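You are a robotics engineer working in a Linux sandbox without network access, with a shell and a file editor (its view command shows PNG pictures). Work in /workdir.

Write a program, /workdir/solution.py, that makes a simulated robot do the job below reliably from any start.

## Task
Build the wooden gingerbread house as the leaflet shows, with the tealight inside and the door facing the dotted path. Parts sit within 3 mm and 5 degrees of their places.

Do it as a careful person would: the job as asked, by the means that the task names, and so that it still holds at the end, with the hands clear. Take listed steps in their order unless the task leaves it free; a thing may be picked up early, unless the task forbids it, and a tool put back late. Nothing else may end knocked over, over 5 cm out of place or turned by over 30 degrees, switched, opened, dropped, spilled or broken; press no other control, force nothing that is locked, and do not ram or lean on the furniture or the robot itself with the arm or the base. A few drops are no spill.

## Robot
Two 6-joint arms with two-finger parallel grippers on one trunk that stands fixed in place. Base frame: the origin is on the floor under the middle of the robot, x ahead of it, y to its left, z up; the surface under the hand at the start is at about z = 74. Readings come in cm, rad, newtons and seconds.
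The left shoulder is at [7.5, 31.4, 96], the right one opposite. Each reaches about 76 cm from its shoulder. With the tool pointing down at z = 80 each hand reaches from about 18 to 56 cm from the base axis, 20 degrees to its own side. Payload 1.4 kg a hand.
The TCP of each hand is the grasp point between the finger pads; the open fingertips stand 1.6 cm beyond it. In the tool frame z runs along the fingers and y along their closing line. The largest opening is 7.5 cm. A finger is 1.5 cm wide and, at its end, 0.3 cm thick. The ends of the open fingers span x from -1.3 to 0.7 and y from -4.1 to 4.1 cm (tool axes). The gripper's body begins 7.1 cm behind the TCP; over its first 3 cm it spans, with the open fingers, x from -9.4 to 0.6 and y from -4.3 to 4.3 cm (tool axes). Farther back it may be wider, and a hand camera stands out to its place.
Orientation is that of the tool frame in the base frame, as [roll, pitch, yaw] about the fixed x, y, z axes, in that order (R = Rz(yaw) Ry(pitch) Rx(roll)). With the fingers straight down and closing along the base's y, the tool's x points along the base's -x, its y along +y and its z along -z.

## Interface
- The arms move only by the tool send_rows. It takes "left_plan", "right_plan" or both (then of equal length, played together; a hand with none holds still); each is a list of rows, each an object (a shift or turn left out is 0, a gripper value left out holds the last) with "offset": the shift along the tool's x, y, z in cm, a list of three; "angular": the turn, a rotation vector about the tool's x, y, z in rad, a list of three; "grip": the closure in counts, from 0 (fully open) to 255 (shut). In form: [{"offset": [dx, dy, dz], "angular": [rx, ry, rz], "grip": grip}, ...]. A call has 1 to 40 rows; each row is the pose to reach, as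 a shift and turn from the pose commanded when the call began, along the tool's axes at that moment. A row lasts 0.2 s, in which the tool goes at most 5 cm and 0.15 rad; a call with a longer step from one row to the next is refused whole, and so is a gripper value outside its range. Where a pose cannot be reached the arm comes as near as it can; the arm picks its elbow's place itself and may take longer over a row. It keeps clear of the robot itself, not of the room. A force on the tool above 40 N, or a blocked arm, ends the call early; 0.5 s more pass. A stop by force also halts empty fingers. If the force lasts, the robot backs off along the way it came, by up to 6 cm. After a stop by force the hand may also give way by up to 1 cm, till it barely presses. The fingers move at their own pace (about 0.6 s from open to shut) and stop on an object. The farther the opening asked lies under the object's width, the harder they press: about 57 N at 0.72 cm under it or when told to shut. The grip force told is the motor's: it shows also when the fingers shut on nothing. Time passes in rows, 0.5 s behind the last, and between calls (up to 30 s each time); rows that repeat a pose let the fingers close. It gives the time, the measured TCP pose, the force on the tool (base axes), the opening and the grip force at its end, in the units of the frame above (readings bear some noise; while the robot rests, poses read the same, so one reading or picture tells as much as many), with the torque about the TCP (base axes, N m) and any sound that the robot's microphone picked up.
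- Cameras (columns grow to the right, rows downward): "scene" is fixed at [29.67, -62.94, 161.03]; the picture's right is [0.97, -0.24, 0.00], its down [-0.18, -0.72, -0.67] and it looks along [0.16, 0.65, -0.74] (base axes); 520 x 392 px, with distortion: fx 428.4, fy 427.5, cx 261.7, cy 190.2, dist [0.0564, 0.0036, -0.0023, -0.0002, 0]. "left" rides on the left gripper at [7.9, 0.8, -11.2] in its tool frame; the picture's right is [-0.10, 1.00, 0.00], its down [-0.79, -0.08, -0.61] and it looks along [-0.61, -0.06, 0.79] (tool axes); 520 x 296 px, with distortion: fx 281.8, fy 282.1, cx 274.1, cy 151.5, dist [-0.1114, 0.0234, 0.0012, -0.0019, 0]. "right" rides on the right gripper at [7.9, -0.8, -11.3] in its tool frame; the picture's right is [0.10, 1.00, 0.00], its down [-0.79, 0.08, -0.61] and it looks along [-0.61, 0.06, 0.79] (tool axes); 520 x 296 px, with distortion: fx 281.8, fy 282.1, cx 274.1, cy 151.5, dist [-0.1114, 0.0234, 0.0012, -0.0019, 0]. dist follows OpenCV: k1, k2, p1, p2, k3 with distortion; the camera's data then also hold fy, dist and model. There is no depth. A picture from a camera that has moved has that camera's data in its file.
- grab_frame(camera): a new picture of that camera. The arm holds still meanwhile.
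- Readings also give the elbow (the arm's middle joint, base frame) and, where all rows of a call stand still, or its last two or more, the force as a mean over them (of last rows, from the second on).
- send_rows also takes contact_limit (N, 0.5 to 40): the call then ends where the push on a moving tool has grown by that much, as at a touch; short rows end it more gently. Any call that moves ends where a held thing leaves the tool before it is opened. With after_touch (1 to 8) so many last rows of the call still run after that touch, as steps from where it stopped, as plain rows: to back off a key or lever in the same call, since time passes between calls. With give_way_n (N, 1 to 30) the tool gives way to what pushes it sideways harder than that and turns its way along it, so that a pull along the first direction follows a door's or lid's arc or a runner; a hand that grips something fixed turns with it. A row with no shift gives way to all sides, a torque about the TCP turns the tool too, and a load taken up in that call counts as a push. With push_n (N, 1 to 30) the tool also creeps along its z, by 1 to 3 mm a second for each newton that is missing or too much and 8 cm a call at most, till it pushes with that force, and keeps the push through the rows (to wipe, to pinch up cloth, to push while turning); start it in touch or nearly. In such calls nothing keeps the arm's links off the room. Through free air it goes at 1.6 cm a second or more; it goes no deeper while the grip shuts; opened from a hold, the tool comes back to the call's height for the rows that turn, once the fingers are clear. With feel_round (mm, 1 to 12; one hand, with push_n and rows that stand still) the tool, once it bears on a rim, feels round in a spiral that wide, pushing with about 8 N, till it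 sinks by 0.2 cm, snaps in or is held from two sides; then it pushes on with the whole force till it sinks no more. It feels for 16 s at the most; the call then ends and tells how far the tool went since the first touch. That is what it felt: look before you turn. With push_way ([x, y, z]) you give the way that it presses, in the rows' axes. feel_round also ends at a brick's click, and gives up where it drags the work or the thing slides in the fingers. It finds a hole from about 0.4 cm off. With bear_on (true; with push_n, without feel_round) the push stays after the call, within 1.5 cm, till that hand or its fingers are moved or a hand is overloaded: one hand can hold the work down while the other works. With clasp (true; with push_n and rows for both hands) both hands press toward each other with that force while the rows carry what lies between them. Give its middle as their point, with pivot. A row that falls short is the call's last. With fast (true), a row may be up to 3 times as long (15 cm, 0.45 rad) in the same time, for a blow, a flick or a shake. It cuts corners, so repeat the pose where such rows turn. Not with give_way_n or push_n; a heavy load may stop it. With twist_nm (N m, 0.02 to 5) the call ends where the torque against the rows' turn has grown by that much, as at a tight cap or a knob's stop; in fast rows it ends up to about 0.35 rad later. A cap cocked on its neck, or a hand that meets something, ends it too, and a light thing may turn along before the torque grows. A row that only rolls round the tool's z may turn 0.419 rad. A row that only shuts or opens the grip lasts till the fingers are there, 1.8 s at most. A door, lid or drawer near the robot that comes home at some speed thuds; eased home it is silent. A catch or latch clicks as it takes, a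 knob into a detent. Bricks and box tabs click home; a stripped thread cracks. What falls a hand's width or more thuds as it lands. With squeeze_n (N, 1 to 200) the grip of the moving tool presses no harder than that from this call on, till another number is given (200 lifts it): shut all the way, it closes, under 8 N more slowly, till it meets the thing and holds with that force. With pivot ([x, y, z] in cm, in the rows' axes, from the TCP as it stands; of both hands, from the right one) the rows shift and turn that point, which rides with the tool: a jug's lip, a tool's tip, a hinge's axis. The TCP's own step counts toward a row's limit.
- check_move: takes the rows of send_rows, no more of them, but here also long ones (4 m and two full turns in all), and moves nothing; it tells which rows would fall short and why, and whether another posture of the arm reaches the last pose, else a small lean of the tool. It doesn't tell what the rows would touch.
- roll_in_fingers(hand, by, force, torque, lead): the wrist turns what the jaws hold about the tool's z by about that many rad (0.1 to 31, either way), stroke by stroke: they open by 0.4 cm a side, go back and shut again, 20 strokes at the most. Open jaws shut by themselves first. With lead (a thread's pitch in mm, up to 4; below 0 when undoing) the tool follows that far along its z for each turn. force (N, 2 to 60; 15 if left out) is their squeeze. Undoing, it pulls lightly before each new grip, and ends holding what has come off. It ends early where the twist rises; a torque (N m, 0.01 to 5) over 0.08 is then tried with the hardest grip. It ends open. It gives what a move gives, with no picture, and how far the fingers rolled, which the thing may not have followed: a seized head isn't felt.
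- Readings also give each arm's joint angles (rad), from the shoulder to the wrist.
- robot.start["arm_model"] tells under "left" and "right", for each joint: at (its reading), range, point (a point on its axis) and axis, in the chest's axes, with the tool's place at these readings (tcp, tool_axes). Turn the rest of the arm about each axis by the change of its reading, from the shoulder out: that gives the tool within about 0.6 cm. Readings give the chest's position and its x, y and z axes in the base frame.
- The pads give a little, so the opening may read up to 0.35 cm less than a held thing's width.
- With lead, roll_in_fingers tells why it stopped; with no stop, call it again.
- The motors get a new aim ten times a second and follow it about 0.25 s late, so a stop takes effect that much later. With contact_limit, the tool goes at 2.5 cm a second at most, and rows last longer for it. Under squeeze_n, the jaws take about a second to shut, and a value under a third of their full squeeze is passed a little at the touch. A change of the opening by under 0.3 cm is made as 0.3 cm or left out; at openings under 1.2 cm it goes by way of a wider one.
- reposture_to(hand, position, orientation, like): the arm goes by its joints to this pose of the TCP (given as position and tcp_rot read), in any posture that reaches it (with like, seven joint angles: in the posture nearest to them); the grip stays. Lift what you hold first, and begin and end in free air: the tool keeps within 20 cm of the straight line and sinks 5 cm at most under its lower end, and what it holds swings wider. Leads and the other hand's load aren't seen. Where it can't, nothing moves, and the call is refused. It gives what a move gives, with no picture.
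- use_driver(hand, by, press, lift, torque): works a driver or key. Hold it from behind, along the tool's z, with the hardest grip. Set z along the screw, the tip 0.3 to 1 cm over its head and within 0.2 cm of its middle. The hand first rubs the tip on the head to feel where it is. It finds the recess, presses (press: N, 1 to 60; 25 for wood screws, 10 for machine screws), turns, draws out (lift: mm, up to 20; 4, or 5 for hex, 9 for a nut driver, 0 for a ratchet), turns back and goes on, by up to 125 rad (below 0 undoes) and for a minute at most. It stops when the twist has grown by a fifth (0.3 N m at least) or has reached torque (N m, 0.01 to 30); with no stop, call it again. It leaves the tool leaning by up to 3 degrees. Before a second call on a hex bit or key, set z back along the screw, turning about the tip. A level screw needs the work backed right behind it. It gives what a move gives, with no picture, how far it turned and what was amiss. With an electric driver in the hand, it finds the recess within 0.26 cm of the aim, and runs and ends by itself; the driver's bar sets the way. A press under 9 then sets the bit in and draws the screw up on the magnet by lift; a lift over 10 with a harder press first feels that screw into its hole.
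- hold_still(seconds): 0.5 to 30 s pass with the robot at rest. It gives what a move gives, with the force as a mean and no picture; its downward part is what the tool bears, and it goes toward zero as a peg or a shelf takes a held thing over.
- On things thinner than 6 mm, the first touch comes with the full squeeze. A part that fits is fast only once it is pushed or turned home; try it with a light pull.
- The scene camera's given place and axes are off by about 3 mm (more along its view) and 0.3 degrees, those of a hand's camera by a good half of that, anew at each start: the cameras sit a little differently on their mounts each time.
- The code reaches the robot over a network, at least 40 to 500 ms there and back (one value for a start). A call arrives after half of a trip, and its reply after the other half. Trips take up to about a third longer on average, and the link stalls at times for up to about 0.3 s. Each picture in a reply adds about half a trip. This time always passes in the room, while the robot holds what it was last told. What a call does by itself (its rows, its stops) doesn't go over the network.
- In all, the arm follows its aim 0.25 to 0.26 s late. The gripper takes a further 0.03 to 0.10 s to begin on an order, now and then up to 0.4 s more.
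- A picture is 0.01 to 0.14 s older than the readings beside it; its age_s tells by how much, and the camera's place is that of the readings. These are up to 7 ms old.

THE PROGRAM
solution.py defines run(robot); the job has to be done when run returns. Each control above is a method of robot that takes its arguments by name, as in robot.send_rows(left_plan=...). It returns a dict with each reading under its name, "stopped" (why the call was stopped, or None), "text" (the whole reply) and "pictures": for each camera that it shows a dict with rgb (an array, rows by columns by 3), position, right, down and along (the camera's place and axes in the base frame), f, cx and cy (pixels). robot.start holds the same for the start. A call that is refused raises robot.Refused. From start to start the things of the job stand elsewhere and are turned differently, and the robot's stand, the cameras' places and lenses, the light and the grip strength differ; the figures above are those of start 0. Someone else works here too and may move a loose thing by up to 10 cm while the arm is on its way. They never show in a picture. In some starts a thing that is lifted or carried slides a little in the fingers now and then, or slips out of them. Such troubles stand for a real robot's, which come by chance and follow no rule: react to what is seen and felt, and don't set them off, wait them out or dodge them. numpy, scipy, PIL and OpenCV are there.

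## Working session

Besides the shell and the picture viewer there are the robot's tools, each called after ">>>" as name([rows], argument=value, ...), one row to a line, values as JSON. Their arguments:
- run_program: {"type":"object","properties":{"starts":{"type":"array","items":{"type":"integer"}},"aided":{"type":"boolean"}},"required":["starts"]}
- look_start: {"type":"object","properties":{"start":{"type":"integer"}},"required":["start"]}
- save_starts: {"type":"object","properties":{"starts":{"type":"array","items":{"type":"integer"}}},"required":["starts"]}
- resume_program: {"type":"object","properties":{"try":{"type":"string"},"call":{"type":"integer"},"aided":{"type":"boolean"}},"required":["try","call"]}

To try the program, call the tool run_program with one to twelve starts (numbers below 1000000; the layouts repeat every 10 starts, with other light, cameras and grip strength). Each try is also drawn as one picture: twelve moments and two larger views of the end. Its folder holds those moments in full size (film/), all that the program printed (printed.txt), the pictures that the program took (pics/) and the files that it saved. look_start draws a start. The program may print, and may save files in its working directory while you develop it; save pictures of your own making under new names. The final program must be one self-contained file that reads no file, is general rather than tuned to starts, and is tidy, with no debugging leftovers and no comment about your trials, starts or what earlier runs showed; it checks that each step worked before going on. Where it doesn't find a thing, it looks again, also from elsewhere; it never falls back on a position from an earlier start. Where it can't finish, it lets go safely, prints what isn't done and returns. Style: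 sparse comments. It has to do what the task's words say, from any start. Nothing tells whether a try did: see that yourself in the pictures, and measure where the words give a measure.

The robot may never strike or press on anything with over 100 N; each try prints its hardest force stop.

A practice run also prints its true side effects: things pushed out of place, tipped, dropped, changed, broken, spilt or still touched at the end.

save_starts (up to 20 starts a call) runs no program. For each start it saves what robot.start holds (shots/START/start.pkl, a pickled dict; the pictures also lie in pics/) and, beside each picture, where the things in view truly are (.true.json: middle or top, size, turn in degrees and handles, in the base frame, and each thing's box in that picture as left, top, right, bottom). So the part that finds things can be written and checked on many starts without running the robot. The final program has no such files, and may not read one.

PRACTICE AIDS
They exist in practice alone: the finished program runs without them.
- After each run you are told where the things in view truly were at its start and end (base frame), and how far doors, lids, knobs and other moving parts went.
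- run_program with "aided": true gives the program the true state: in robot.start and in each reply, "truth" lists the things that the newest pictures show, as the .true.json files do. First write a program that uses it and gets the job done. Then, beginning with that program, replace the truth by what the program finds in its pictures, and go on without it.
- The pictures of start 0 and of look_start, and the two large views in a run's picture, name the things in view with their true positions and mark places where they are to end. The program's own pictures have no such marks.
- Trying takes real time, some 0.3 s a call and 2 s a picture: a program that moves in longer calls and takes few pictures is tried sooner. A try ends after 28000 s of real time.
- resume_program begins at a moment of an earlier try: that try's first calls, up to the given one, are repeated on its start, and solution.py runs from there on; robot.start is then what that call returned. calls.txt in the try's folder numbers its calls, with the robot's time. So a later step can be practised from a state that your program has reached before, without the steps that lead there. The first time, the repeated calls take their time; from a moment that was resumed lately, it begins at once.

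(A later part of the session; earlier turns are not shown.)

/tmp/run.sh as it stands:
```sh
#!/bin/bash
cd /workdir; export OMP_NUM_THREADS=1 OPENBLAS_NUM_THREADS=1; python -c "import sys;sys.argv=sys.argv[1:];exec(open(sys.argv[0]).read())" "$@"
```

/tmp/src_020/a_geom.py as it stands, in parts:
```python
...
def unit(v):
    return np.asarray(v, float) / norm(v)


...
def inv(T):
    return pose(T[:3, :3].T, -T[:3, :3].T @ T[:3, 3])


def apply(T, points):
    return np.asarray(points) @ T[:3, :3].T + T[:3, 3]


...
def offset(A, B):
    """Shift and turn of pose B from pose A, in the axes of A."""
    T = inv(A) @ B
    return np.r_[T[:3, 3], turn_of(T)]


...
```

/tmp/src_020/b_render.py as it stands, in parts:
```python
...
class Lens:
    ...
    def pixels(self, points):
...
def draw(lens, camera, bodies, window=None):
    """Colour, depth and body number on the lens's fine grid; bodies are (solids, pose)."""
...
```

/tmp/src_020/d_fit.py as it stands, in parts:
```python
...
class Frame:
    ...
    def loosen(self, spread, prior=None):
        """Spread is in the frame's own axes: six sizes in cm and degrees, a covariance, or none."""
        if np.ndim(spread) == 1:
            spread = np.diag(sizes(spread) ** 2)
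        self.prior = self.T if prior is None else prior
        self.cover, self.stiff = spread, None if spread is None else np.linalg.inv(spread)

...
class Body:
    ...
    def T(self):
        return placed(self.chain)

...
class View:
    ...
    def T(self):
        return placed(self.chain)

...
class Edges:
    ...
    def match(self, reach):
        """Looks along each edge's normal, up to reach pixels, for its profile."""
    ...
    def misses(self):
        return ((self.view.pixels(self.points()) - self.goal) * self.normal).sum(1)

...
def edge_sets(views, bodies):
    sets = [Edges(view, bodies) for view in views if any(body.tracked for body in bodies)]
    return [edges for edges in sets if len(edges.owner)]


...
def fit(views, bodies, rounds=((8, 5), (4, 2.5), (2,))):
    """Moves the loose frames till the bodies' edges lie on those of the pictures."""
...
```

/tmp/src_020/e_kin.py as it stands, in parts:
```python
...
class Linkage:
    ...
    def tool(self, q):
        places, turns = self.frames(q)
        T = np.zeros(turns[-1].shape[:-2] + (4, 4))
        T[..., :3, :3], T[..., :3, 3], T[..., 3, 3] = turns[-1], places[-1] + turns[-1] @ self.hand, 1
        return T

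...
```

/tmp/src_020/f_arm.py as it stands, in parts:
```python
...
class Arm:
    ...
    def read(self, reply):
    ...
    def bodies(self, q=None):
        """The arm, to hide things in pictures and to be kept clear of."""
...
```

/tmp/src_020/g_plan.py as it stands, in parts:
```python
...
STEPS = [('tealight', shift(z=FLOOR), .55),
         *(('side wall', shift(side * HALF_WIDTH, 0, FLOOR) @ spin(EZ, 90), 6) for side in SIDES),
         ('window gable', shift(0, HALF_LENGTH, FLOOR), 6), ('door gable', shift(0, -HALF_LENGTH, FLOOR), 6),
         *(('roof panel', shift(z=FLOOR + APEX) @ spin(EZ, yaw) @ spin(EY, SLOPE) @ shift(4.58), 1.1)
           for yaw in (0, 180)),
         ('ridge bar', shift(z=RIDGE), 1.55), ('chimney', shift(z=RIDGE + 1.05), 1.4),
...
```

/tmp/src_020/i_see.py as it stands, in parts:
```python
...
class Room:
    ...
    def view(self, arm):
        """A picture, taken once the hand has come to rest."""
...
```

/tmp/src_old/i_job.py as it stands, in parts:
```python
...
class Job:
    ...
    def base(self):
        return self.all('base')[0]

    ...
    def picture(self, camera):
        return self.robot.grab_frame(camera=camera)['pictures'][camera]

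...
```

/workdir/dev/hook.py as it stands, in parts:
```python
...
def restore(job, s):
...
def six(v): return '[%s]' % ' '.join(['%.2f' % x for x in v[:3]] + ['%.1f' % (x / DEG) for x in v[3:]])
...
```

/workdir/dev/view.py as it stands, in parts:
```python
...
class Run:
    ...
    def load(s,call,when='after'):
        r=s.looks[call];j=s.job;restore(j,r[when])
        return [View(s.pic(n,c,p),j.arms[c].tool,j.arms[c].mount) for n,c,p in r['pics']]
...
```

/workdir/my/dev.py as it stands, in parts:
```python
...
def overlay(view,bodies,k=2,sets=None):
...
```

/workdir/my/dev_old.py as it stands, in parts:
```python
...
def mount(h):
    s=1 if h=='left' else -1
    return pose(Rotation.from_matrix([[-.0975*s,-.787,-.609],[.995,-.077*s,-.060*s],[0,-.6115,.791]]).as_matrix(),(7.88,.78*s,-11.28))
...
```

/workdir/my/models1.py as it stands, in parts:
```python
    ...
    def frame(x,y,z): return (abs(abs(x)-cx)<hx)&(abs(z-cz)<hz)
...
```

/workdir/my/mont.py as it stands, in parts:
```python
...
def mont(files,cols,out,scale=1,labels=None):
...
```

View /tmp/v.png

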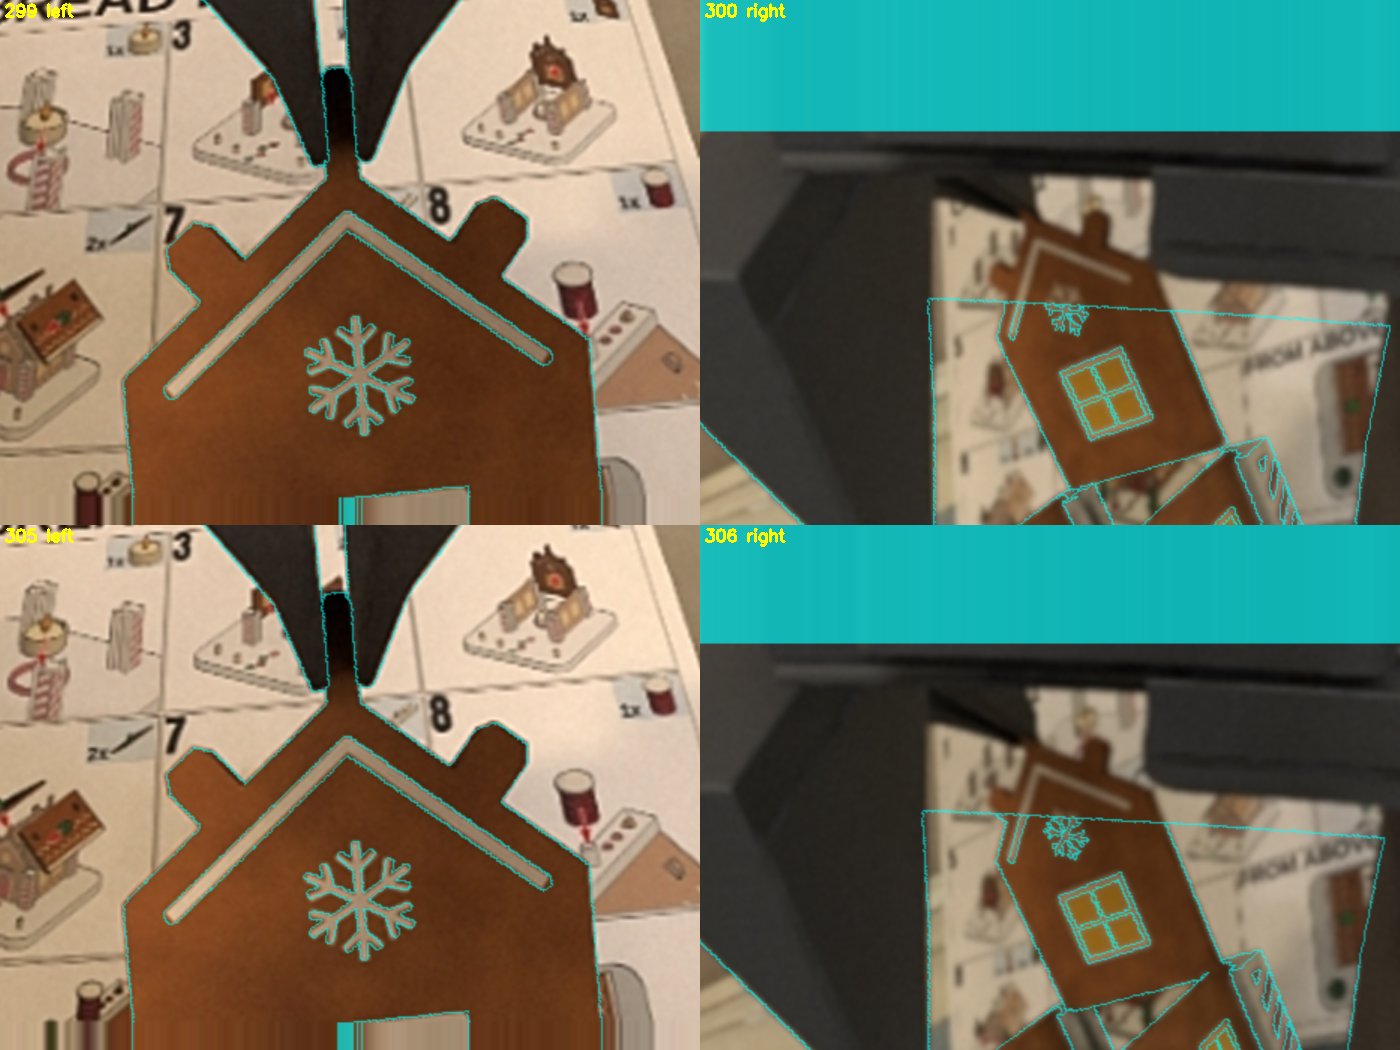

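```bash
cd /workdir && cat > /tmp/t.py <<'E'
exec(open('dev/view.py').read().split("if __name__")[0])
r=Run('020_start140')
ims=[]
for c in (347,362):
    vs=r.load(c)
    B=r.job.bodies()
    v=vs[1]
    im=overlay(v,B,4)
    raw=cv2.resize(v.picture['rgb'],None,fx=4,fy=4,interpolation=cv2.INTER_CUBIC)
    u=(v.pixels(apply(r.job.base.T,(0,5,6.5)))+.5)*4
    u2=np.array(im.shape[1::-1])-u
    ims+=[cv2.getRectSubPix(np.ascontiguousarray(raw[::-1,::-1]),(700,520),tuple(map(float,u2))),cv2.getRectSubPix(im,(700,520),tuple(map(float,u2)))]
mont(ims,2,'/tmp/v.png',1)
E
/tmp/run.sh /tmp/t.py; grep -n "def overlay" -A14 my/dev.py; grep -n "def mont" -A8 my/dev.py
```

```text
19:def overlay(view,bodies,k=2,sets=None):
20-    c,d,o=draw(view.lens,view.T,[(b.solids,b.T) for b in bodies])
21-    im=cv2.resize(view.rgb,None,fx=2,fy=2,interpolation=cv2.INTER_CUBIC)
22-    if sets is None:
23-        e=(np.abs(np.diff(c,axis=0,append=0)).sum(2)>60)|(np.abs(np.diff(c,axis=1,append=0)).sum(2)>60)
24-        im[e]=.35*im[e]+.65*np.array([0,255,255])
25-    if k!=2: im=cv2.resize(im,None,fx=k/2,fy=k/2,interpolation=cv2.INTER_AREA if k<2 else cv2.INTER_LINEAR)
26-    im=np.ascontiguousarray(im)
27-    for E in sets or []:
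28-        if E.view is view:
29-            for u,w,m in zip(view.pixels(E.points()),E.weight,E.misses()):
30-                cv2.circle(im,tuple(((u+.5)*k).astype(int).tolist()),1,(0,255,0) if w>.1 and abs(m)<1 else (255,255,0) if w>.1 else (255,0,255),-1)
31-    return bgr(im)
32-def start(s): return pickle.load(open(f'/workdir/shots/{s}/start.pkl','rb'))
33-_tp=pickle.load(open('/workdir/my/toolposes.pkl','rb'));_pc={}
```

View /tmp/v.png

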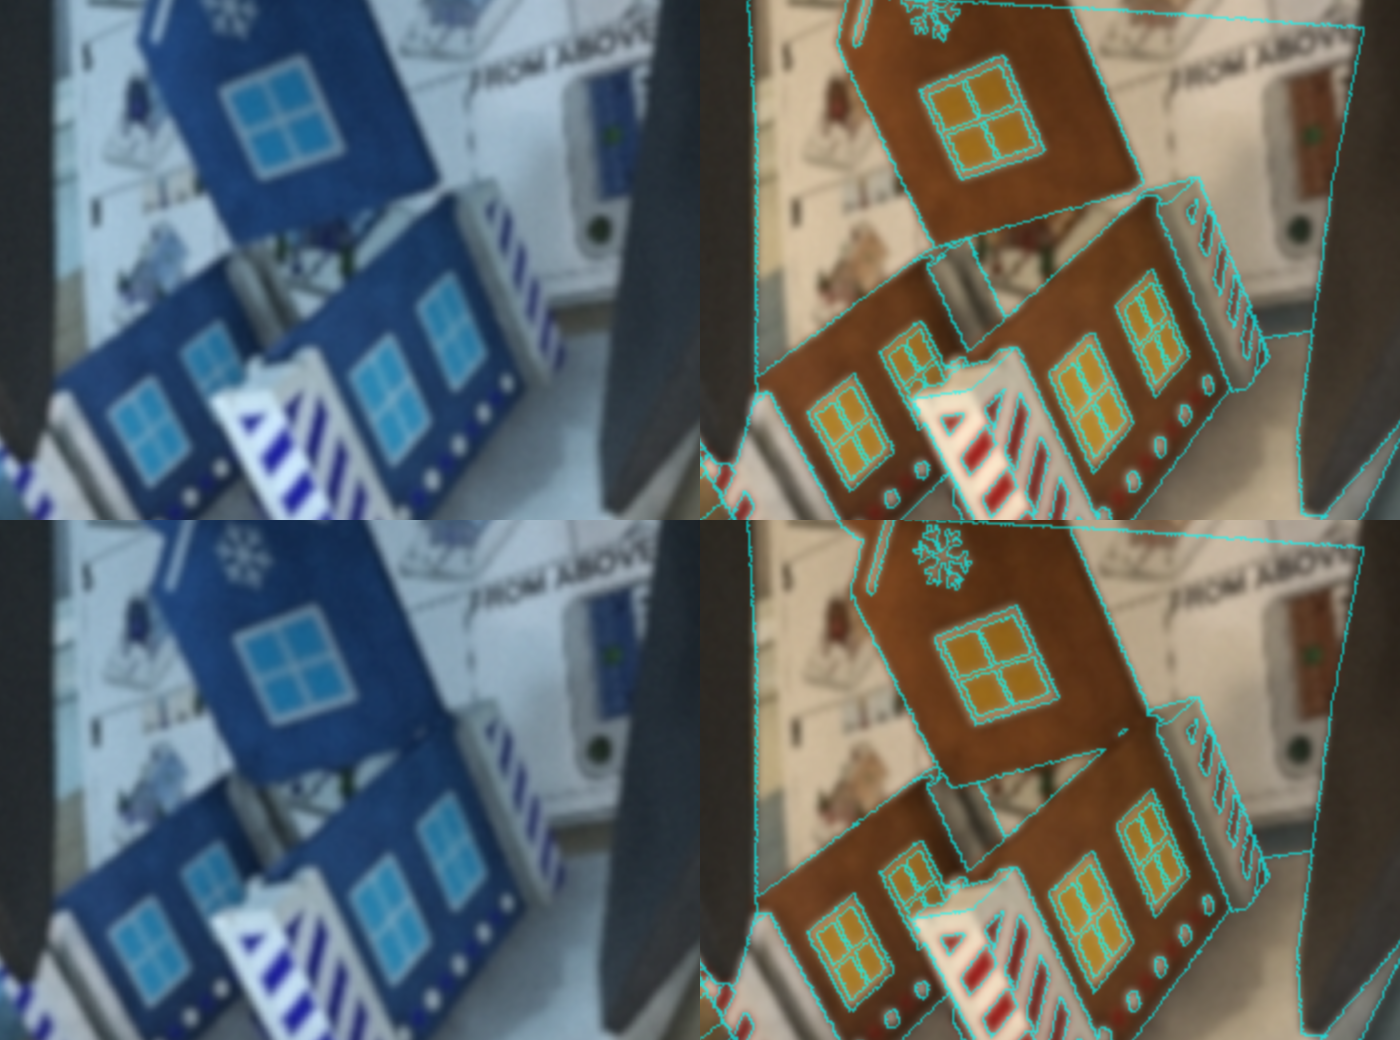

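```bash
cd /workdir && cat > /tmp/t.py <<'E'
exec(open('dev/view.py').read().split("if __name__")[0])
r=Run('020_start140')
np.set_printoptions(precision=0,suppress=True,linewidth=200)
for m in r.recs:
    if m['kind']=='move' and m['side']=='left' and 274<=m['call']<=366:
        st=m['path'][-1]-m['q0']
        print(m['call'],'F' if m['free'] else 'c','step',(st*1000)[1:4],'got',((m['q1']-m['q0'])*1000)[1:4],'drag',(m['drag']*1000)[1:4],'sag',(m['sag']*1000)[1:4],np.array(m['force']))
print(m['q0']*1000)
E
/tmp/run.sh /tmp/t.py
```

```text
274 c step [-56. -34.  90.] got [-56. -30.  94.] drag [26. 17. 15.] sag [-3. -2. -1.] [-0. -0. -0.]
276 F step [  450. -1045.   692.] got [  452. -1047.   699.] drag [26. 17. 15.] sag [-3. -2. -1.] [-4.  1. -2.]
280 F step [ -4.  54. -59.] got [  0.  49. -48.] drag [25. 16. 12.] sag [-4. -2. -2.] [-1.  0. -1.]
281 F step [ 0.  0. -9.] got [ 0. -2. -5.] drag [27. 17. 16.] sag [-4. -1. -4.] [ 2. -2. -0.]
282 F step [0. 0. 0.] got [0. 2. 0.] drag [27. 17. 17.] sag [-4. -1. -4.] [-2.  1. -1.]
283 F step [0. 0. 0.] got [ 0. -2.  0.] drag [27. 17. 17.] sag [-4. -1. -4.] [ 4. -1.  1.]
286 F step [0. 0. 0.] got [0. 0. 0.] drag [27. 17. 17.] sag [-4. -1. -4.] [ 2. -2.  1.]
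287 F step [0. 0. 0.] got [0. 0. 0.] drag [27. 17. 17.] sag [-4. -1. -4.] [ 6. -4.  2.]
288 F step [0. 0. 0.] got [0. 0. 0.] drag [27. 17. 17.] sag [-4. -1. -4.] [ 5. -4.  1.]
291 F step [-3.  0.  0.] got [-1.  2.  0.] drag [27. 17. 17.] sag [-4. -1. -4.] [ 0. -0.  0.]
292 F step [-3.  0.  0.] got [ 1. -2.  2.] drag [27. 17. 17.] sag [-5. -1. -4.] [ 9. -6.  2.]
293 F step [-3.  0.  0.] got [-1.  0.  5.] drag [29. 17. 17.] sag [-5. -1. -4.] [ 3. -2.  0.]
296 F step [ 0.  0. -8.] got [  0.  -2. -19.] drag [30. 17. 17.] sag [-6. -1. -4.] [ 0. -1.  0.]
297 F step [ 0.  0. 14.] got [0. 0. 7.] drag [30. 17. 13.] sag [-6. -1. -3.] [-0. -0. -0.]
298 F step [0. 0. 7.] got [0. 0. 7.] drag [30. 17. 16.] sag [-6. -1. -2.] [ 5. -4.  0.]
301 c step [12.  0.  0.] got [ 8. -1.  0.] drag [30. 17. 16.] sag [-6. -1. -2.] [-11.   7.  -3.]
304 c step [7. 0. 0.] got [ 2. -2.  0.] drag [30. 17. 16.] sag [-6. -1. -2.] [ 3. -1. -0.]
307 c step [7. 0. 0.] got [ 0.  2. -2.] drag [30. 17. 16.] sag [-6. -1. -2.] [-0.  0. -0.]
310 c step [7. 0. 0.] got [ 2.  0. -2.] drag [30. 17. 16.] sag [-6. -1. -2.] [-2.  1. -1.]
313 c step [-11. -16.  20.] got [ -4. -20.  27.] drag [30. 17. 16.] sag [-6. -1. -2.] [ 1. -2. -1.]
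316 F step [ 0.  0. -7.] got [ 0.  0. -4.] drag [30. 17. 16.] sag [-6. -1. -2.] [-0.  1. -1.]
317 F step [0. 0. 0.] got [0. 0. 2.] drag [30. 17. 17.] sag [-6. -1. -2.] [-0.  0. -0.]
320 c step [13.  0.  0.] got [ 7.  0. -2.] drag [30. 17. 17.] sag [-6. -1. -2.] [-2.  0. -1.]
323 c step [7. 0. 0.] got [ 0.  2. -3.] drag [30. 17. 17.] sag [-6. -1. -2.] [-4.  2. -1.]
326 c step [7. 0. 0.] got [ 2.  4. -6.] drag [30. 17. 17.] sag [-6. -1. -2.] [-1.  0. -0.]
329 c step [7. 0. 0.] got [0. 0. 0.] drag [30. 17. 17.] sag [-6. -1. -2.] [-1.  1. -1.]
332 c step [7. 0. 0.] got [ 2.  0. -1.] drag [30. 17. 17.] sag [-6. -1. -2.] [-6.  4. -2.]
335 c step [ -9. -23.  28.] got [ -4. -34.  35.] drag [30. 17. 17.] sag [-6. -1. -2.] [ 7. -4.  2.]
338 F step [6. 0. 0.] got [11.  0.  1.] drag [30. 17. 17.] sag [-6. -1. -2.] [-0.  0. -1.]
339 F step [-5.  0.  0.] got [0. 0. 0.] drag [28. 17. 17.] sag [-6. -1. -2.] [ 3. -3.  0.]
340 F step [-5.  0.  0.] got [-2.  0.  0.] drag [30. 17. 17.] sag [-7. -1. -2.] [ 3. -2.  0.]
343 F step [-4.  0.  0.] got [-5.  4.  4.] drag [31. 17. 17.] sag [-8. -1. -2.] [-1.  0. -0.]
344 F step [  0.   0. -10.] got [ 1. -2. -2.] drag [31. 17. 17.] sag [-7. -1. -2.] [-1.  1. -2.]
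345 F step [ 0.  0. -7.] got [ 0. -2. -3.] drag [31. 17. 19.] sag [-7. -1. -3.] [ 1. -1.  0.]
348 c step [13.  0.  0.] got [13. -1. -4.] drag [31. 17. 21.] sag [-7. -1. -4.] [-10.   7.  -3.]
351 c step [7. 0. 0.] got [ 1.  0. -2.] drag [31. 17. 21.] sag [-7. -1. -4.] [-5.  2. -2.]
354 c step [-17. 101. -95.] got [-34.  94. -85.] drag [31. 17. 21.] sag [-7. -1. -4.] [-6.  4.  0.]
357 c step [7. 0. 0.] got [ 0. -2.  0.] drag [31. 17. 21.] sag [-7. -1. -4.] [-7.  4. -2.]
360 c step [ 15.  24. -27.] got [  1.   9. -21.] drag [31. 17. 21.] sag [-7. -1. -4.] [ 4. -3.  4.]
363 c step [  18. -111.  122.] got [  18. -115.  132.] drag [31. 17. 21.] sag [-7. -1. -4.] [-1.  0. -1.]
366 F step [  9.  15. -36.] got [ 10.  15. -31.] drag [31. 17. 21.] sag [-7. -1. -4.] [-1.  0. -1.]
[ 143.  529. 2204. -962. 1824.  120.]
```

```bash
cd /workdir && /tmp/run.sh dev/view.py 020_start140 "347,362" k=1.5 dots=True 2>&1 | tail -3
```

```text
(no output)
```

View /tmp/v.png

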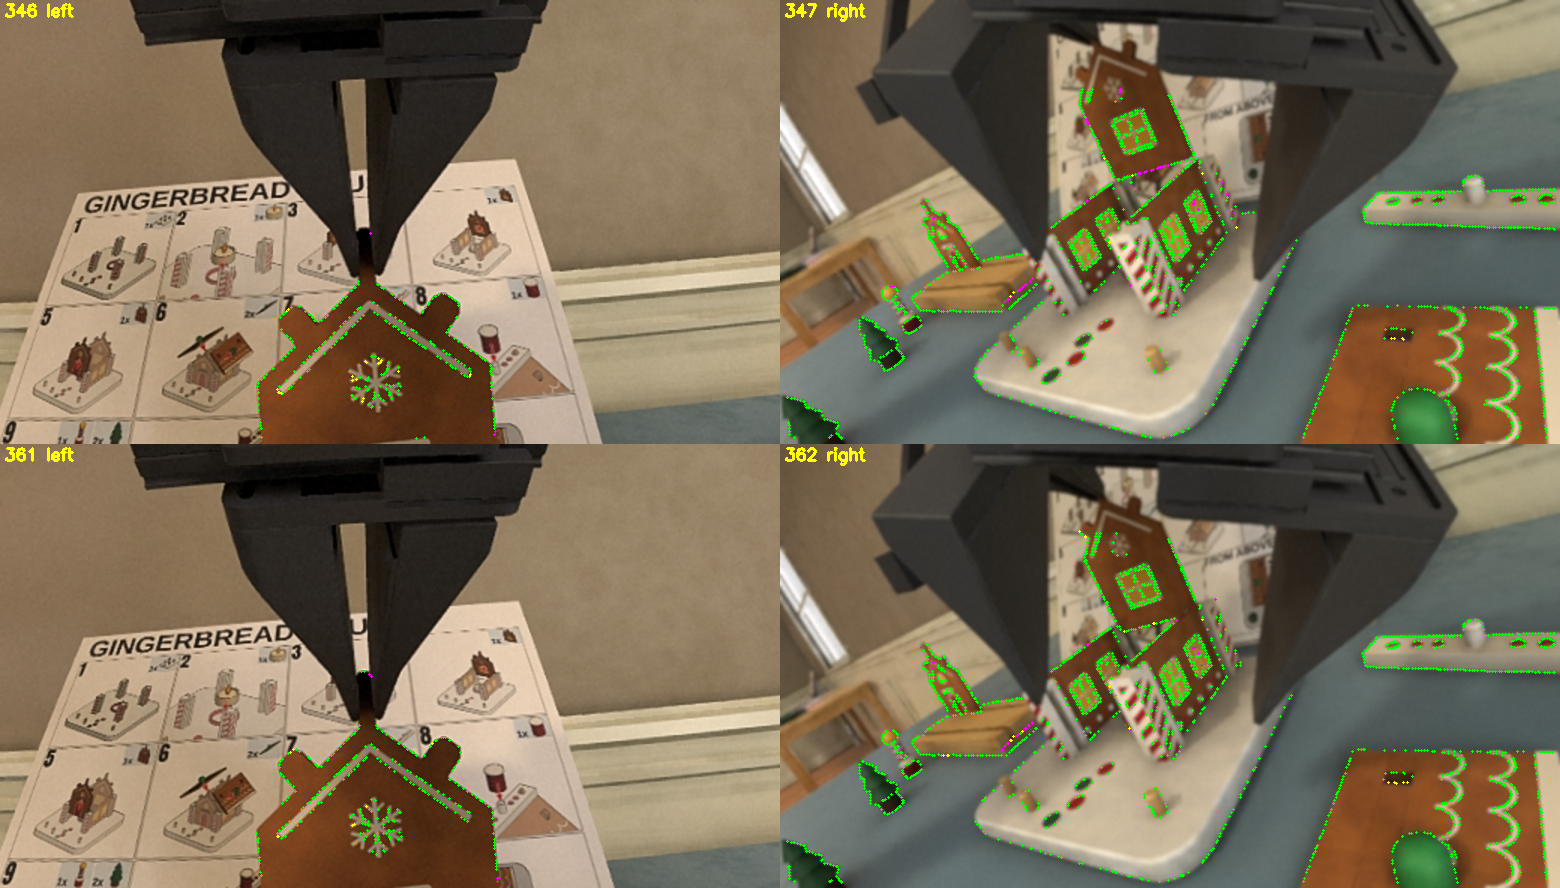

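```bash
cd /workdir && cat > /tmp/t.py <<'E'
exec(open('dev/view.py').read().split("if __name__")[0])
np.set_printoptions(precision=2,suppress=True,linewidth=200)
for s in range(140,150):
    r=Run(f'020_start{s}')
    calls=[c for c,x in r.looks.items() if len(x['pics'])==2][::12][:6]
    acc={'left':[],'right':[]}
    for c in calls:
        vs=r.load(c);B=r.job.bodies()
        for v,(n,cam,p) in zip(vs,r.looks[c]['pics']):
            for e in edge_sets([v],B):
                e.match(2);m=e.misses()
                pol=e.profiles[:,0,-3,0]-e.profiles[:,0,2,0]
                step=pol*e.strength
                ok=(e.weight>.3)&(abs(m)<1)
                acc[cam].append(np.c_[step,m][ok])
    out=[]
    for cam,a in acc.items():
        a=np.vstack(a);x=abs(a[:,0]);y=-a[:,1]*np.sign(a[:,0])
        out.append(f"{cam} sd {a[:,1].std():.2f} toward bright "+str(np.array([y[(x>lo)&(x<=hi)].mean() for lo,hi in ((0,.2),(.2,.4),(.4,.7),(.7,2))])))
    print(s,*out)
E
/tmp/run.sh /tmp/t.py
```

```text
140 left sd 0.37 toward bright [0.   0.04 0.08 0.27] right sd 0.29 toward bright [-0.04 -0.08 -0.09 -0.1 ]
141 left sd 0.30 toward bright [-0.03  0.    0.03 -0.01] right sd 0.28 toward bright [-0.03 -0.02  0.04  0.15]
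142 left sd 0.31 toward bright [-0.06  0.07  0.05  0.13] right sd 0.28 toward bright [-0.04 -0.08 -0.04 -0.04]
143 left sd 0.30 toward bright [-0.03  0.03  0.02  0.07] right sd 0.28 toward bright [-0.03  0.    0.03  0.12]
144 left sd 0.32 toward bright [-0.02 -0.01  0.04  0.16] right sd 0.27 toward bright [ 0.02 -0.06 -0.02  0.07]
145 left sd 0.31 toward bright [-0.03  0.02  0.    0.06] right sd 0.28 toward bright [-0.03 -0.02 -0.    0.06]
146 left sd 0.32 toward bright [-0.02  0.03  0.05  0.13] right sd 0.26 toward bright [-0.03 -0.04  0.02  0.1 ]
147 left sd 0.30 toward bright [-0.01  0.06  0.04  0.11] right sd 0.28 toward bright [-0.   -0.08 -0.03  0.01]
148 left sd 0.29 toward bright [-0.03  0.03  0.05  0.08] right sd 0.28 toward bright [-0.   -0.06  0.05  0.07]
149 left sd 0.31 toward bright [-0.02  0.04  0.07  0.15] right sd 0.26 toward bright [ 0.01 -0.01  0.04  0.13]
```

```bash
cd /workdir && cat > /tmp/t.py <<'E'
exec(open('dev/view.py').read().split("if __name__")[0])
np.set_printoptions(precision=2,suppress=True,linewidth=200)
def rel(j,part,place):return offset(j.base.T@place,part.T)
for s in range(140,150):
    r=Run(f'020_start{s}');j=r.job
    rows=[]
    for c,x in r.looks.items():
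        a=x['after']
        held=[d['held'] for d in a['arms'].values() if d['held'] is not None]
        if len(x['pics'])==2 and held and a['things'][held[0]]['name']=='window gable':
            restore(j,a);o=rel(j,j.things[held[0]],STEPS[3][1]);rows.append((c,o))
    pick=[x for x in rows if 5.9<x[1][2]<6.5][:2 if s==140 else 1]+[x for x in rows if x[1][2]<5.6][:2]
    for c,o in pick:
        vs=r.load(c);part=[a.held for a in j.arms.values() if a.held][0];arm=[a for a in j.arms.values() if a.held][0]
        for t in j.things:t.frame.loosen(t.play,t.home)
        for a in j.arms.values():a.tool.loosen((2,2,2,5,5,5))
        sets=fit(vs,j.bodies())
        n=[(e.owner==0).sum() for e in sets]
        way=inv(j.base.T)[:3,:3]@unit(part.T[:3,3]-vs[1].T[:3,3])
        print(s,c,'base edges',n,'est',six(o),'free',six(rel(j,part,STEPS[3][1])),'sight',way)
E
/tmp/run.sh /tmp/t.py
```

```text
140 285 base edges [np.int64(0), np.int64(296)] est [0.08 0.02 6.14 -0.3 -0.4 -0.2] free [0.31 -0.30 6.16 -0.4 -0.4 -2.0] sight [-0.61  0.77 -0.21]
140 290 base edges [np.int64(0), np.int64(299)] est [0.01 0.01 6.13 -0.3 -0.1 -0.6] free [0.25 -0.29 6.15 -0.3 -0.1 -2.2] sight [-0.61  0.76 -0.21]
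140 356 base edges [np.int64(0), np.int64(282)] est [-0.10 0.24 5.48 0.7 -0.2 0.2] free [0.10 -0.02 5.54 0.5 -0.0 -1.1] sight [-0.61  0.76 -0.22]
140 359 base edges [np.int64(0), np.int64(283)] est [-0.12 0.25 5.50 0.7 -0.1 0.2] free [0.10 -0.04 5.52 0.5 -0.1 -1.1] sight [-0.61  0.76 -0.22]
141 186 base edges [np.int64(0), np.int64(310)] est [0.06 0.13 6.27 -0.0 0.1 -0.4] free [0.00 0.15 6.27 -0.1 -0.0 -0.5] sight [-0.9   0.38 -0.21]
141 215 base edges [np.int64(0), np.int64(305)] est [-0.07 0.00 4.12 -0.3 0.2 -0.0] free [-0.11 0.01 4.10 -0.3 0.3 0.0] sight [-0.89  0.38 -0.27]
141 218 base edges [np.int64(15), np.int64(301)] est [-0.03 -0.01 2.63 -0.2 0.2 0.1] free [-0.02 -0.01 2.64 -0.1 0.3 0.1] sight [-0.87  0.37 -0.32]
142 218 base edges [np.int64(0), np.int64(298)] est [0.00 0.11 6.07 -0.2 0.0 0.1] free [-0.15 0.19 6.01 -0.2 -0.1 0.1] sight [-0.92  0.34 -0.21]
142 225 base edges [np.int64(0), np.int64(311)] est [-0.07 0.00 5.43 -0.8 0.4 -0.1] free [-0.18 0.04 5.42 -1.0 0.2 -0.1] sight [-0.92  0.33 -0.23]
142 228 base edges [np.int64(0), np.int64(308)] est [-0.09 0.02 3.68 -0.2 0.2 -0.1] free [-0.15 0.06 3.64 -0.3 -0.0 -0.2] sight [-0.9   0.33 -0.28]
143 210 base edges [np.int64(0), np.int64(313)] est [-0.05 -0.04 6.31 -0.1 0.1 0.2] free [-0.00 -0.05 6.31 0.1 0.4 0.2] sight [-0.92  0.33 -0.21]
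143 216 base edges [np.int64(10), np.int64(310)] est [-0.06 -0.05 3.74 -0.4 0.4 -0.0] free [-0.02 -0.05 3.75 -0.3 0.5 0.0] sight [-0.9   0.32 -0.29]
143 219 base edges [np.int64(54), np.int64(311)] est [0.02 -0.04 2.12 -0.1 0.2 -0.1] free [0.04 -0.04 2.12 -0.0 0.2 -0.0] sight [-0.89  0.31 -0.34]
144 181 base edges [np.int64(0), np.int64(288)] est [0.06 0.17 6.32 0.2 0.2 -0.1] free [0.19 0.01 6.35 0.2 0.6 -1.1] sight [-0.63  0.75 -0.2 ]
144 228 base edges [np.int64(0), np.int64(292)] est [-0.08 0.16 4.56 0.5 0.2 0.0] free [0.13 -0.10 4.61 0.4 0.4 -0.9] sight [-0.62  0.74 -0.25]
144 231 base edges [np.int64(0), np.int64(289)] est [-0.07 0.12 3.24 0.1 0.3 0.1] free [0.02 0.02 3.27 -0.0 0.1 -0.1] sight [-0.62  0.73 -0.28]
145 229 base edges [np.int64(0), np.int64(303)] est [0.05 0.07 6.41 0.1 0.2 -0.7] free [0.06 0.08 6.40 0.0 -0.0 -0.9] sight [-0.86  0.46 -0.21]
145 235 base edges [np.int64(0), np.int64(308)] est [-0.04 0.04 3.97 -0.1 0.1 -0.1] free [-0.07 0.05 3.95 -0.3 0.0 -0.0] sight [-0.85  0.45 -0.28]
145 238 base edges [np.int64(33), np.int64(315)] est [0.02 0.01 2.47 0.1 0.1 0.1] free [0.03 -0.00 2.47 0.1 0.2 0.0] sight [-0.83  0.44 -0.33]
146 213 base edges [np.int64(0), np.int64(297)] est [-0.04 0.14 6.17 0.0 0.4 -0.2] free [-0.29 0.22 6.14 -0.1 0.1 -0.2] sight [-0.94  0.25 -0.21]
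146 219 base edges [np.int64(0), np.int64(309)] est [0.04 0.01 4.39 -0.2 -0.0 -0.1] free [-0.06 0.02 4.38 -0.4 -0.2 -0.2] sight [-0.93  0.24 -0.27]
146 222 base edges [np.int64(0), np.int64(307)] est [0.02 -0.01 2.95 -0.2 -0.0 -0.2] free [-0.01 0.00 2.95 -0.2 -0.0 -0.2] sight [-0.92  0.24 -0.31]
147 197 base edges [np.int64(0), np.int64(314)] est [0.02 0.03 6.27 -0.0 0.1 0.1] free [-0.06 0.06 6.26 -0.3 -0.1 0.2] sight [-0.86  0.46 -0.21]
147 203 base edges [np.int64(0), np.int64(306)] est [-0.08 0.05 4.39 0.2 0.2 -0.1] free [-0.15 0.08 4.37 0.2 0.2 -0.1] sight [-0.85  0.46 -0.27]
147 206 base edges [np.int64(15), np.int64(301)] est [-0.01 0.02 2.79 0.2 0.1 -0.1] free [0.02 0.00 2.80 0.3 0.3 -0.1] sight [-0.83  0.45 -0.32]
148 190 base edges [np.int64(0), np.int64(295)] est [-0.01 0.08 6.27 -0.1 -0.2 -0.1] free [0.02 0.02 6.28 -0.2 0.1 -0.3] sight [-0.6   0.72 -0.36]
148 196 base edges [np.int64(0), np.int64(294)] est [-0.05 0.09 4.48 0.2 -0.0 0.2] free [-0.03 0.08 4.47 0.4 0.1 0.2] sight [-0.58  0.7  -0.41]
148 199 base edges [np.int64(19), np.int64(301)] est [0.02 0.02 3.12 0.3 0.3 -0.2] free [0.03 -0.02 3.14 0.4 0.4 -0.1] sight [-0.58  0.69 -0.44]
149 217 base edges [np.int64(0), np.int64(310)] est [-0.00 -0.02 6.43 -0.4 -0.1 0.0] free [0.06 -0.06 6.44 -0.9 -0.2 -0.1] sight [-0.92  0.33 -0.22]
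149 223 base edges [np.int64(0), np.int64(303)] est [0.02 -0.02 3.65 -0.4 0.3 -0.2] free [0.12 -0.06 3.65 -0.7 0.0 -0.4] sight [-0.9   0.32 -0.31]
149 226 base edges [np.int64(0), np.int64(305)] est [-0.05 -0.01 2.31 -0.2 0.1 0.2] free [0.06 -0.06 2.37 -0.1 1.0 -0.2] sight [-0.88  0.32 -0.34]
```

```bash
cd /workdir && python dev/ins.py 020_start14[1-9] . | cut -c1-420
```

```text
141 wind c177 A(.02 .06) d(.03 .10 6.13) d(.02 .05 5.90) d(.00 .06 5.88) d(.00 .08 5.89) A(.04 -.06) d(.02 -.10 5.97) d(-.01 -.16 5.73) (-.07 .00 4.12) (-.03 -.01 2.63) (-.02 .00 1.22) (-.00 .04 .14) (-.00 .03 .05) SITS -.02 -.01 .05 -.1 .1 .0
141 roof c399 aa a A(.04 .06) d(-.05 .10 1.04) d(.06 .15 .90) d(.17 .12 .68) (-.10 .08 .40) d(-.08 .11 .16) (-.01 .05 .07) SITS .11 .20 .08 -.1 -.6 -.2
141 lamp c561 aa a A(.02 .07) d(.02 .05 1.17) d(.01 .03 1.16) d(.01 .02 1.15) A(.07 .06) d(.04 -.03 1.13) d(.04 -.04 1.13) d(-.01 -.09 .80) (-.03 -.01 -.01) SITS -.03 .01 -.01 .1 .1 -.1
141 fir c671 A(.01 -.01) d(.02 .06 1.21) d(.02 .05 1.19) d(.00 .04 1.19) A(-.02 .01) d(-.03 -.08 1.02) d(.01 -.06 .83) (-.00 .01 .04) SITS -.01 .02 .04 .2 .1 -.2
142 teal c51 A(-.08 .01) d(-.09 -.03 .66) d(-.08 -.04 .68) d(-.06 -.07 .66) a A(-.03 .01) d(-.01 -.03 .31) d(-.02 -.03 .17) (.01 .04 .17) d(.02 .06 .18) SITS -.02 .05 .08 .9 -.1 -.2
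142 lamp c540 a A(.05 .03) d(.07 .07 1.19) d(.03 .08 1.17) d(.02 .09 1.16) A(.01 .03) d(-.04 -.03 .89) (.03 .06 -.01) SITS .03 .03 -.03 .1 .0 .1
142 fir c610 A(.01 .02) d(.12 .15 1.38) d(.08 .09 1.29) d(.05 .04 1.25) a A(-.01 -.00) d(.00 .03 1.21) d(.00 .04 1.20) d(.02 .02 1.19) a A(.01 .04) d(-.07 .04 1.28) d(-.05 .04 1.28) d(-.04 .04 1.27) a A(.07 .06) d(.01 .06 1.21) d(.01 .05 1.21) d(.01 .04 1.20) A(.01 -.02) d(-.01 -.05 .96) (-.03 -.01 .05) SITS -.02 -.02 .05 -.8 -.8 -.2
142 fir c730 aa A(-.00 .02) d(-.02 .02 1.22) d(-.03 .02 1.21) d(-.03 .02 1.20) A(.00 -.00) d(-.01 -.06 1.20) d(-.02 -.08 .87) (-.05 .03 .02) SITS -.04 -.00 .03 -.6 1.1 .2
143 fir c580 aa A(.09 -.02) d(.09 -.00 1.23) d(.10 -.03 1.23) d(.09 -.02 1.21) aa A(.02 .03) d(.02 .01 1.24) d(.02 .00 1.23) d(.03 -.01 1.21) A(-.03 .07) d(.09 .16 1.39) d(.09 .15 1.37) A(.03 -.04) d(.04 .15 1.38) d(.05 .12 1.37) d(.06 .14 1.34) aa A(.03 .01) d(.01 -.13 1.17) d(.02 -.15 1.00) d(.02 -.13 .75) (.00 -.09 .05) SITS .03 -.06 .06 -1.2 -.3 -.3
143 fir c705 a A(.05 -.02) d(.05 .01 1.23) d(.03 .02 1.22) d(.03 .02 1.20) aa A(.07 .08) d(.07 .10 1.31) d(.05 .08 1.29) d(.04 .06 1.26) aa a A(.06 .08) d(.05 .04 1.26) d(.04 .04 1.24) d(.03 .03 1.23) aa a A(.03 .06) d(.05 .07 1.27) d(.03 .06 1.26) d(.02 .05 1.24) aa aa A(.02 .02) d(.05 .18 1.35) d(.06 .16 1.34) d(.06 .15 1.33) TROUBLE
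143 fir c831 a A(.02 .02) d(.03 .02 1.23) d(.03 .02 1.22) d(.01 .01 1.20) A(-.03 .06) d(.04 .11 1.29) d(.02 .10 1.28) d(.02 .09 1.27) A(-.01 -.01) d(.05 .04 1.25) d(.04 .04 1.24) d(.03 .03 1.22) A(.02 -.03) d(.07 .01 1.27) d(.06 .02 1.26) d(.05 .02 1.25) A(.04 .05) d(-.12 -.04 1.23) d(-.09 -.03 1.05) d(-.08 -.05 .71) (-.01 -.04 .04) SITS .00 -.03 .05 -.1 .4 -.0
144 wind c167 aa A(.01 .12) d(-.01 .11 6.07) d(-.01 .10 6.03) d(-.03 .08 5.96) aa A(.02 -.07) d(-.02 -.05 5.98) d(-.00 -.04 5.99) d(-.02 .08 5.76) d(-.04 .11 5.69) (-.08 .16 4.56) (-.07 .12 3.24) (-.06 .11 1.72) (.00 .03 .17) (.02 .02 .02) SITS -.02 .00 .01 -.2 -.1 .2
144 roof c315 aa aa A(.02 -.02) d(-.32 -.07 1.15) d(-.32 -.07 1.15) d(-.33 -.06 1.14) aa aa aa TROUBLE
144 chim c558 a A(.04 .02) d(.03 .02 1.28) d(.03 .02 1.25) d(.01 .02 1.22) A(-.01 .00) d(-.01 -.02 1.09) (-.05 .05 .05) SITS .01 .12 .11 .2 .2 .2
145 roof c409 a A(-.09 -.03) d(-.44 .05 1.21) d(-.45 .00 1.19) d(-.45 -.00 1.17) a A(.04 -.01) d(.05 .11 .52) (-.02 -.05 .06) SITS .09 -.03 .06 -.0 .1 -.3
145 fir c607 A(-.06 .07) d(-.05 .04 1.28) d(-.02 .03 1.27) d(.00 -.00 1.25) A(-.02 .02) d(-.01 .05 1.28) d(.03 .02 1.27) d(.04 -.01 1.26) a A(.04 .03) d(.07 .10 1.36) d(.06 .10 1.32) d(.07 .09 1.31) A(-.03 -.00) d(.06 .27 1.44) d(.06 .29 1.43) d(.09 .27 1.46) A(.06 .03) d(.03 .29 1.45) d(.04 .29 1.46) d(.04 .30 1.45) TROUBLE
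145 fir c695 aa aa a A(.05 .02) d(.08 .07 1.28) d(.09 .05 1.28) d(.10 .03 1.26) A(.04 -.01) d(.07 .05 1.27) d(.07 .05 1.26) d(.06 .06 1.22) a A(.05 .02) d(.05 -.07 1.16) d(.02 -.11 .83) (.02 -.08 .07) SITS .01 -.01 .04 -1.0 -.5 -.4
145 fir c785 a A(.06 .06) d(.04 .06 1.27) d(.03 .05 1.25) d(.02 .05 1.24) A(-.04 .03) d(-.06 .02 1.20) d(-.06 -.07 .90) (.01 -.02 .03) SITS .01 -.02 .05 -.1 .2 .0
147 chim c437 a A(.06 -.03) d(.05 -.01 1.37) d(.04 -.03 1.24) d(.03 -.01 1.22) d(.02 -.01 1.02) (-.01 -.02 .06) SITS -.06 .05 .09 -.0 .3 -.1
147 fir c545 a A(-.03 .02) d(.03 .08 1.32) d(.03 .07 1.30) a A(.02 -.03) d(-.01 -.09 .99) (.01 -.01 .05) SITS .04 .01 .07 -.4 -.3 -.2
147 fir c601 aa A(-.01 .02) d(-.01 .04 1.30) d(-.02 .05 1.29) d(-.03 .04 1.28) A(-.02 -.05) d(-.03 -.06 1.22) d(-.05 -.06 1.22) d(-.07 -.11 1.07) d(-.06 -.12 .86) (-.04 -.07 .05) SITS -.05 -.06 .06 -.6 1.1 -.0
148 roof c296 aa A(.10 -.01) d(-.22 -.08 1.11) d(-.22 -.08 1.08) d(-.23 -.09 1.06) aa A(-.06 .00) d(-.02 -.10 .87) d(-.02 -.09 .80) (.08 -.09 .03) SITS .12 -.07 .06 -.2 -.0 .4
148 roof c404 a A(-.02 -.03) d(-.21 -.12 1.19) d(-.22 -.11 1.16) d(-.23 -.14 1.14) aa A(-.04 .04) d(-.06 .14 .70) (.12 .10 .06) SITS .08 .06 .03 -.1 -.1 -.1
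148 fir c634 aa a A(-.09 .10) d(-.03 .17 1.42) d(-.02 .16 1.39) d(-.02 .13 1.37) A(-.00 -.01) d(-.01 .03 1.24) d(.02 .02 1.25) d(.04 .00 1.24) a A(-.07 .07) d(-.06 .08 1.34) d(-.03 .06 1.32) d(-.01 .04 1.31) A(-.03 -.01) d(-.05 .11 1.39) d(-.05 .10 1.35) d(-.03 .08 1.35) A(-.02 -.04) d(.04 .06 1.29) d(.02 .07 1.25) d(.04 .02 1.25) TROUBLE
148 fir c735 a A(-.02 .01) d(.01 .07 1.29) d(.01 .05 1.27) d(.04 .02 1.27) A(-.02 -.01) d(-.03 -.01 1.27) d(-.01 -.01 1.26) d(.01 -.03 1.24) A(-.06 .02) d(-.05 .09 1.37) d(-.05 .09 1.33) d(-.02 .06 1.33) aa A(-.02 -.01) d(-.04 .13 1.34) d(-.03 .10 1.34) d(-.01 .08 1.33) aa a A(-.01 -.01) d(.05 -.07 .99) (.07 -.01 .07) SITS .06 -.00 .06 -.9 -.8 -.3
149 teal c30 a A(-.05 -.02) d(-.07 -.07 .48) d(-.05 -.03 .38) d(-.04 -.03 .35) A(-.04 .00) d(-.06 .05 .66) d(-.06 -.01 .38) d(-.04 -.02 .34) d(-.02 -.04 .20) (.02 .02 .15) d(.03 .03 .13) SITS .01 .01 .17 .5 -.5 .0
149 roof c304 aa A(.09 -.06) d(.14 -.17 1.02) d(.12 -.18 1.04) d(.09 -.18 .95) a A(-.04 -.06) d(-.03 -.14 .89) d(-.02 -.15 .85) d(-.01 -.15 .77) aa A(.01 -.05) d(-.11 -.15 1.05) d(-.11 -.16 1.04) d(-.11 -.15 1.04) aa A(.00 .06) d(-.03 .16 1.15) d(-.04 .17 1.14) d(-.05 .18 1.14) A(.01 -.07) d(.07 -.13 .74) (.01 -.01 .05) SITS .08 .01 .02 -.2 .7 .2
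108 insertions; extra aligns [26, 38, 18, 11, 6, 3, 3, 1]
```

```bash
cd /workdir && cat > /tmp/t.py <<'E'
exec(open('dev/view.py').read().split("if __name__")[0])
# closest sharp views of pegs / post tops
best={k:[] for k in ('peg','post','ridge')}
for s in (141,142,143,145,147,148):
    r=Run(f'020_start{s}');j=r.job
    for c,x in r.looks.items():
        a=x['after']
        if len(a['things'])<14 or 0 in a['lost']:continue
        restore(j,a)
        for n,cam,p in x['pics']:
            C=j.arms[cam].tool.T@j.arms[cam].mount.T
            nb=len(a['built'])
            for k,pt,ok in (('peg',(7.1,-9.9,2.6),nb<10),('peg',(-3,-11,2.6),nb<9),('peg',(-7.1,-9.9,2.6),nb<11),('post',(4.5,-5,7.6),nb<2),('post',(-4.5,-5,7.6),nb<2),('ridge',(0,0,14.6),nb==8)):
                P=apply(inv(C),apply(j.base.T,pt))
                if ok and P[2]>5 and abs(P[0]/P[2])<.8 and abs(P[1]/P[2])<.45: best[k].append((P[2],s,c,cam,pt))
ims=[];lab=[]
for k,L in best.items():
    L.sort();seen=set();n=0
    for d,s,c,cam,pt in L:
        if (s,pt) in seen: continue
        r=Run(f'020_start{s}');vs=r.load(c);v=vs[[p[1] for p in r.looks[c]['pics']].index(cam)]
        u=v.pixels(apply(r.job.base.T,pt))
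        own=draw(v.lens,v.T,[(b.solids,b.T) for b in r.job.bodies()])[2]
        if own[int(u[1]*2),int(u[0]*2)]>13 : continue
        seen.add((s,pt))
        im=cv2.getRectSubPix(v.picture['rgb'].copy(),(56,56),tuple(map(float,u)))
        ims.append(bgr(cv2.resize(im,None,fx=5,fy=5,interpolation=cv2.INTER_CUBIC)));lab.append(f'{k} {s} {c} {d:.0f}');n+=1
        if n==5:break
mont(ims,5,'/tmp/v.png',1,lab)
E
/tmp/run.sh /tmp/t.py
```

```text
(no output)
```

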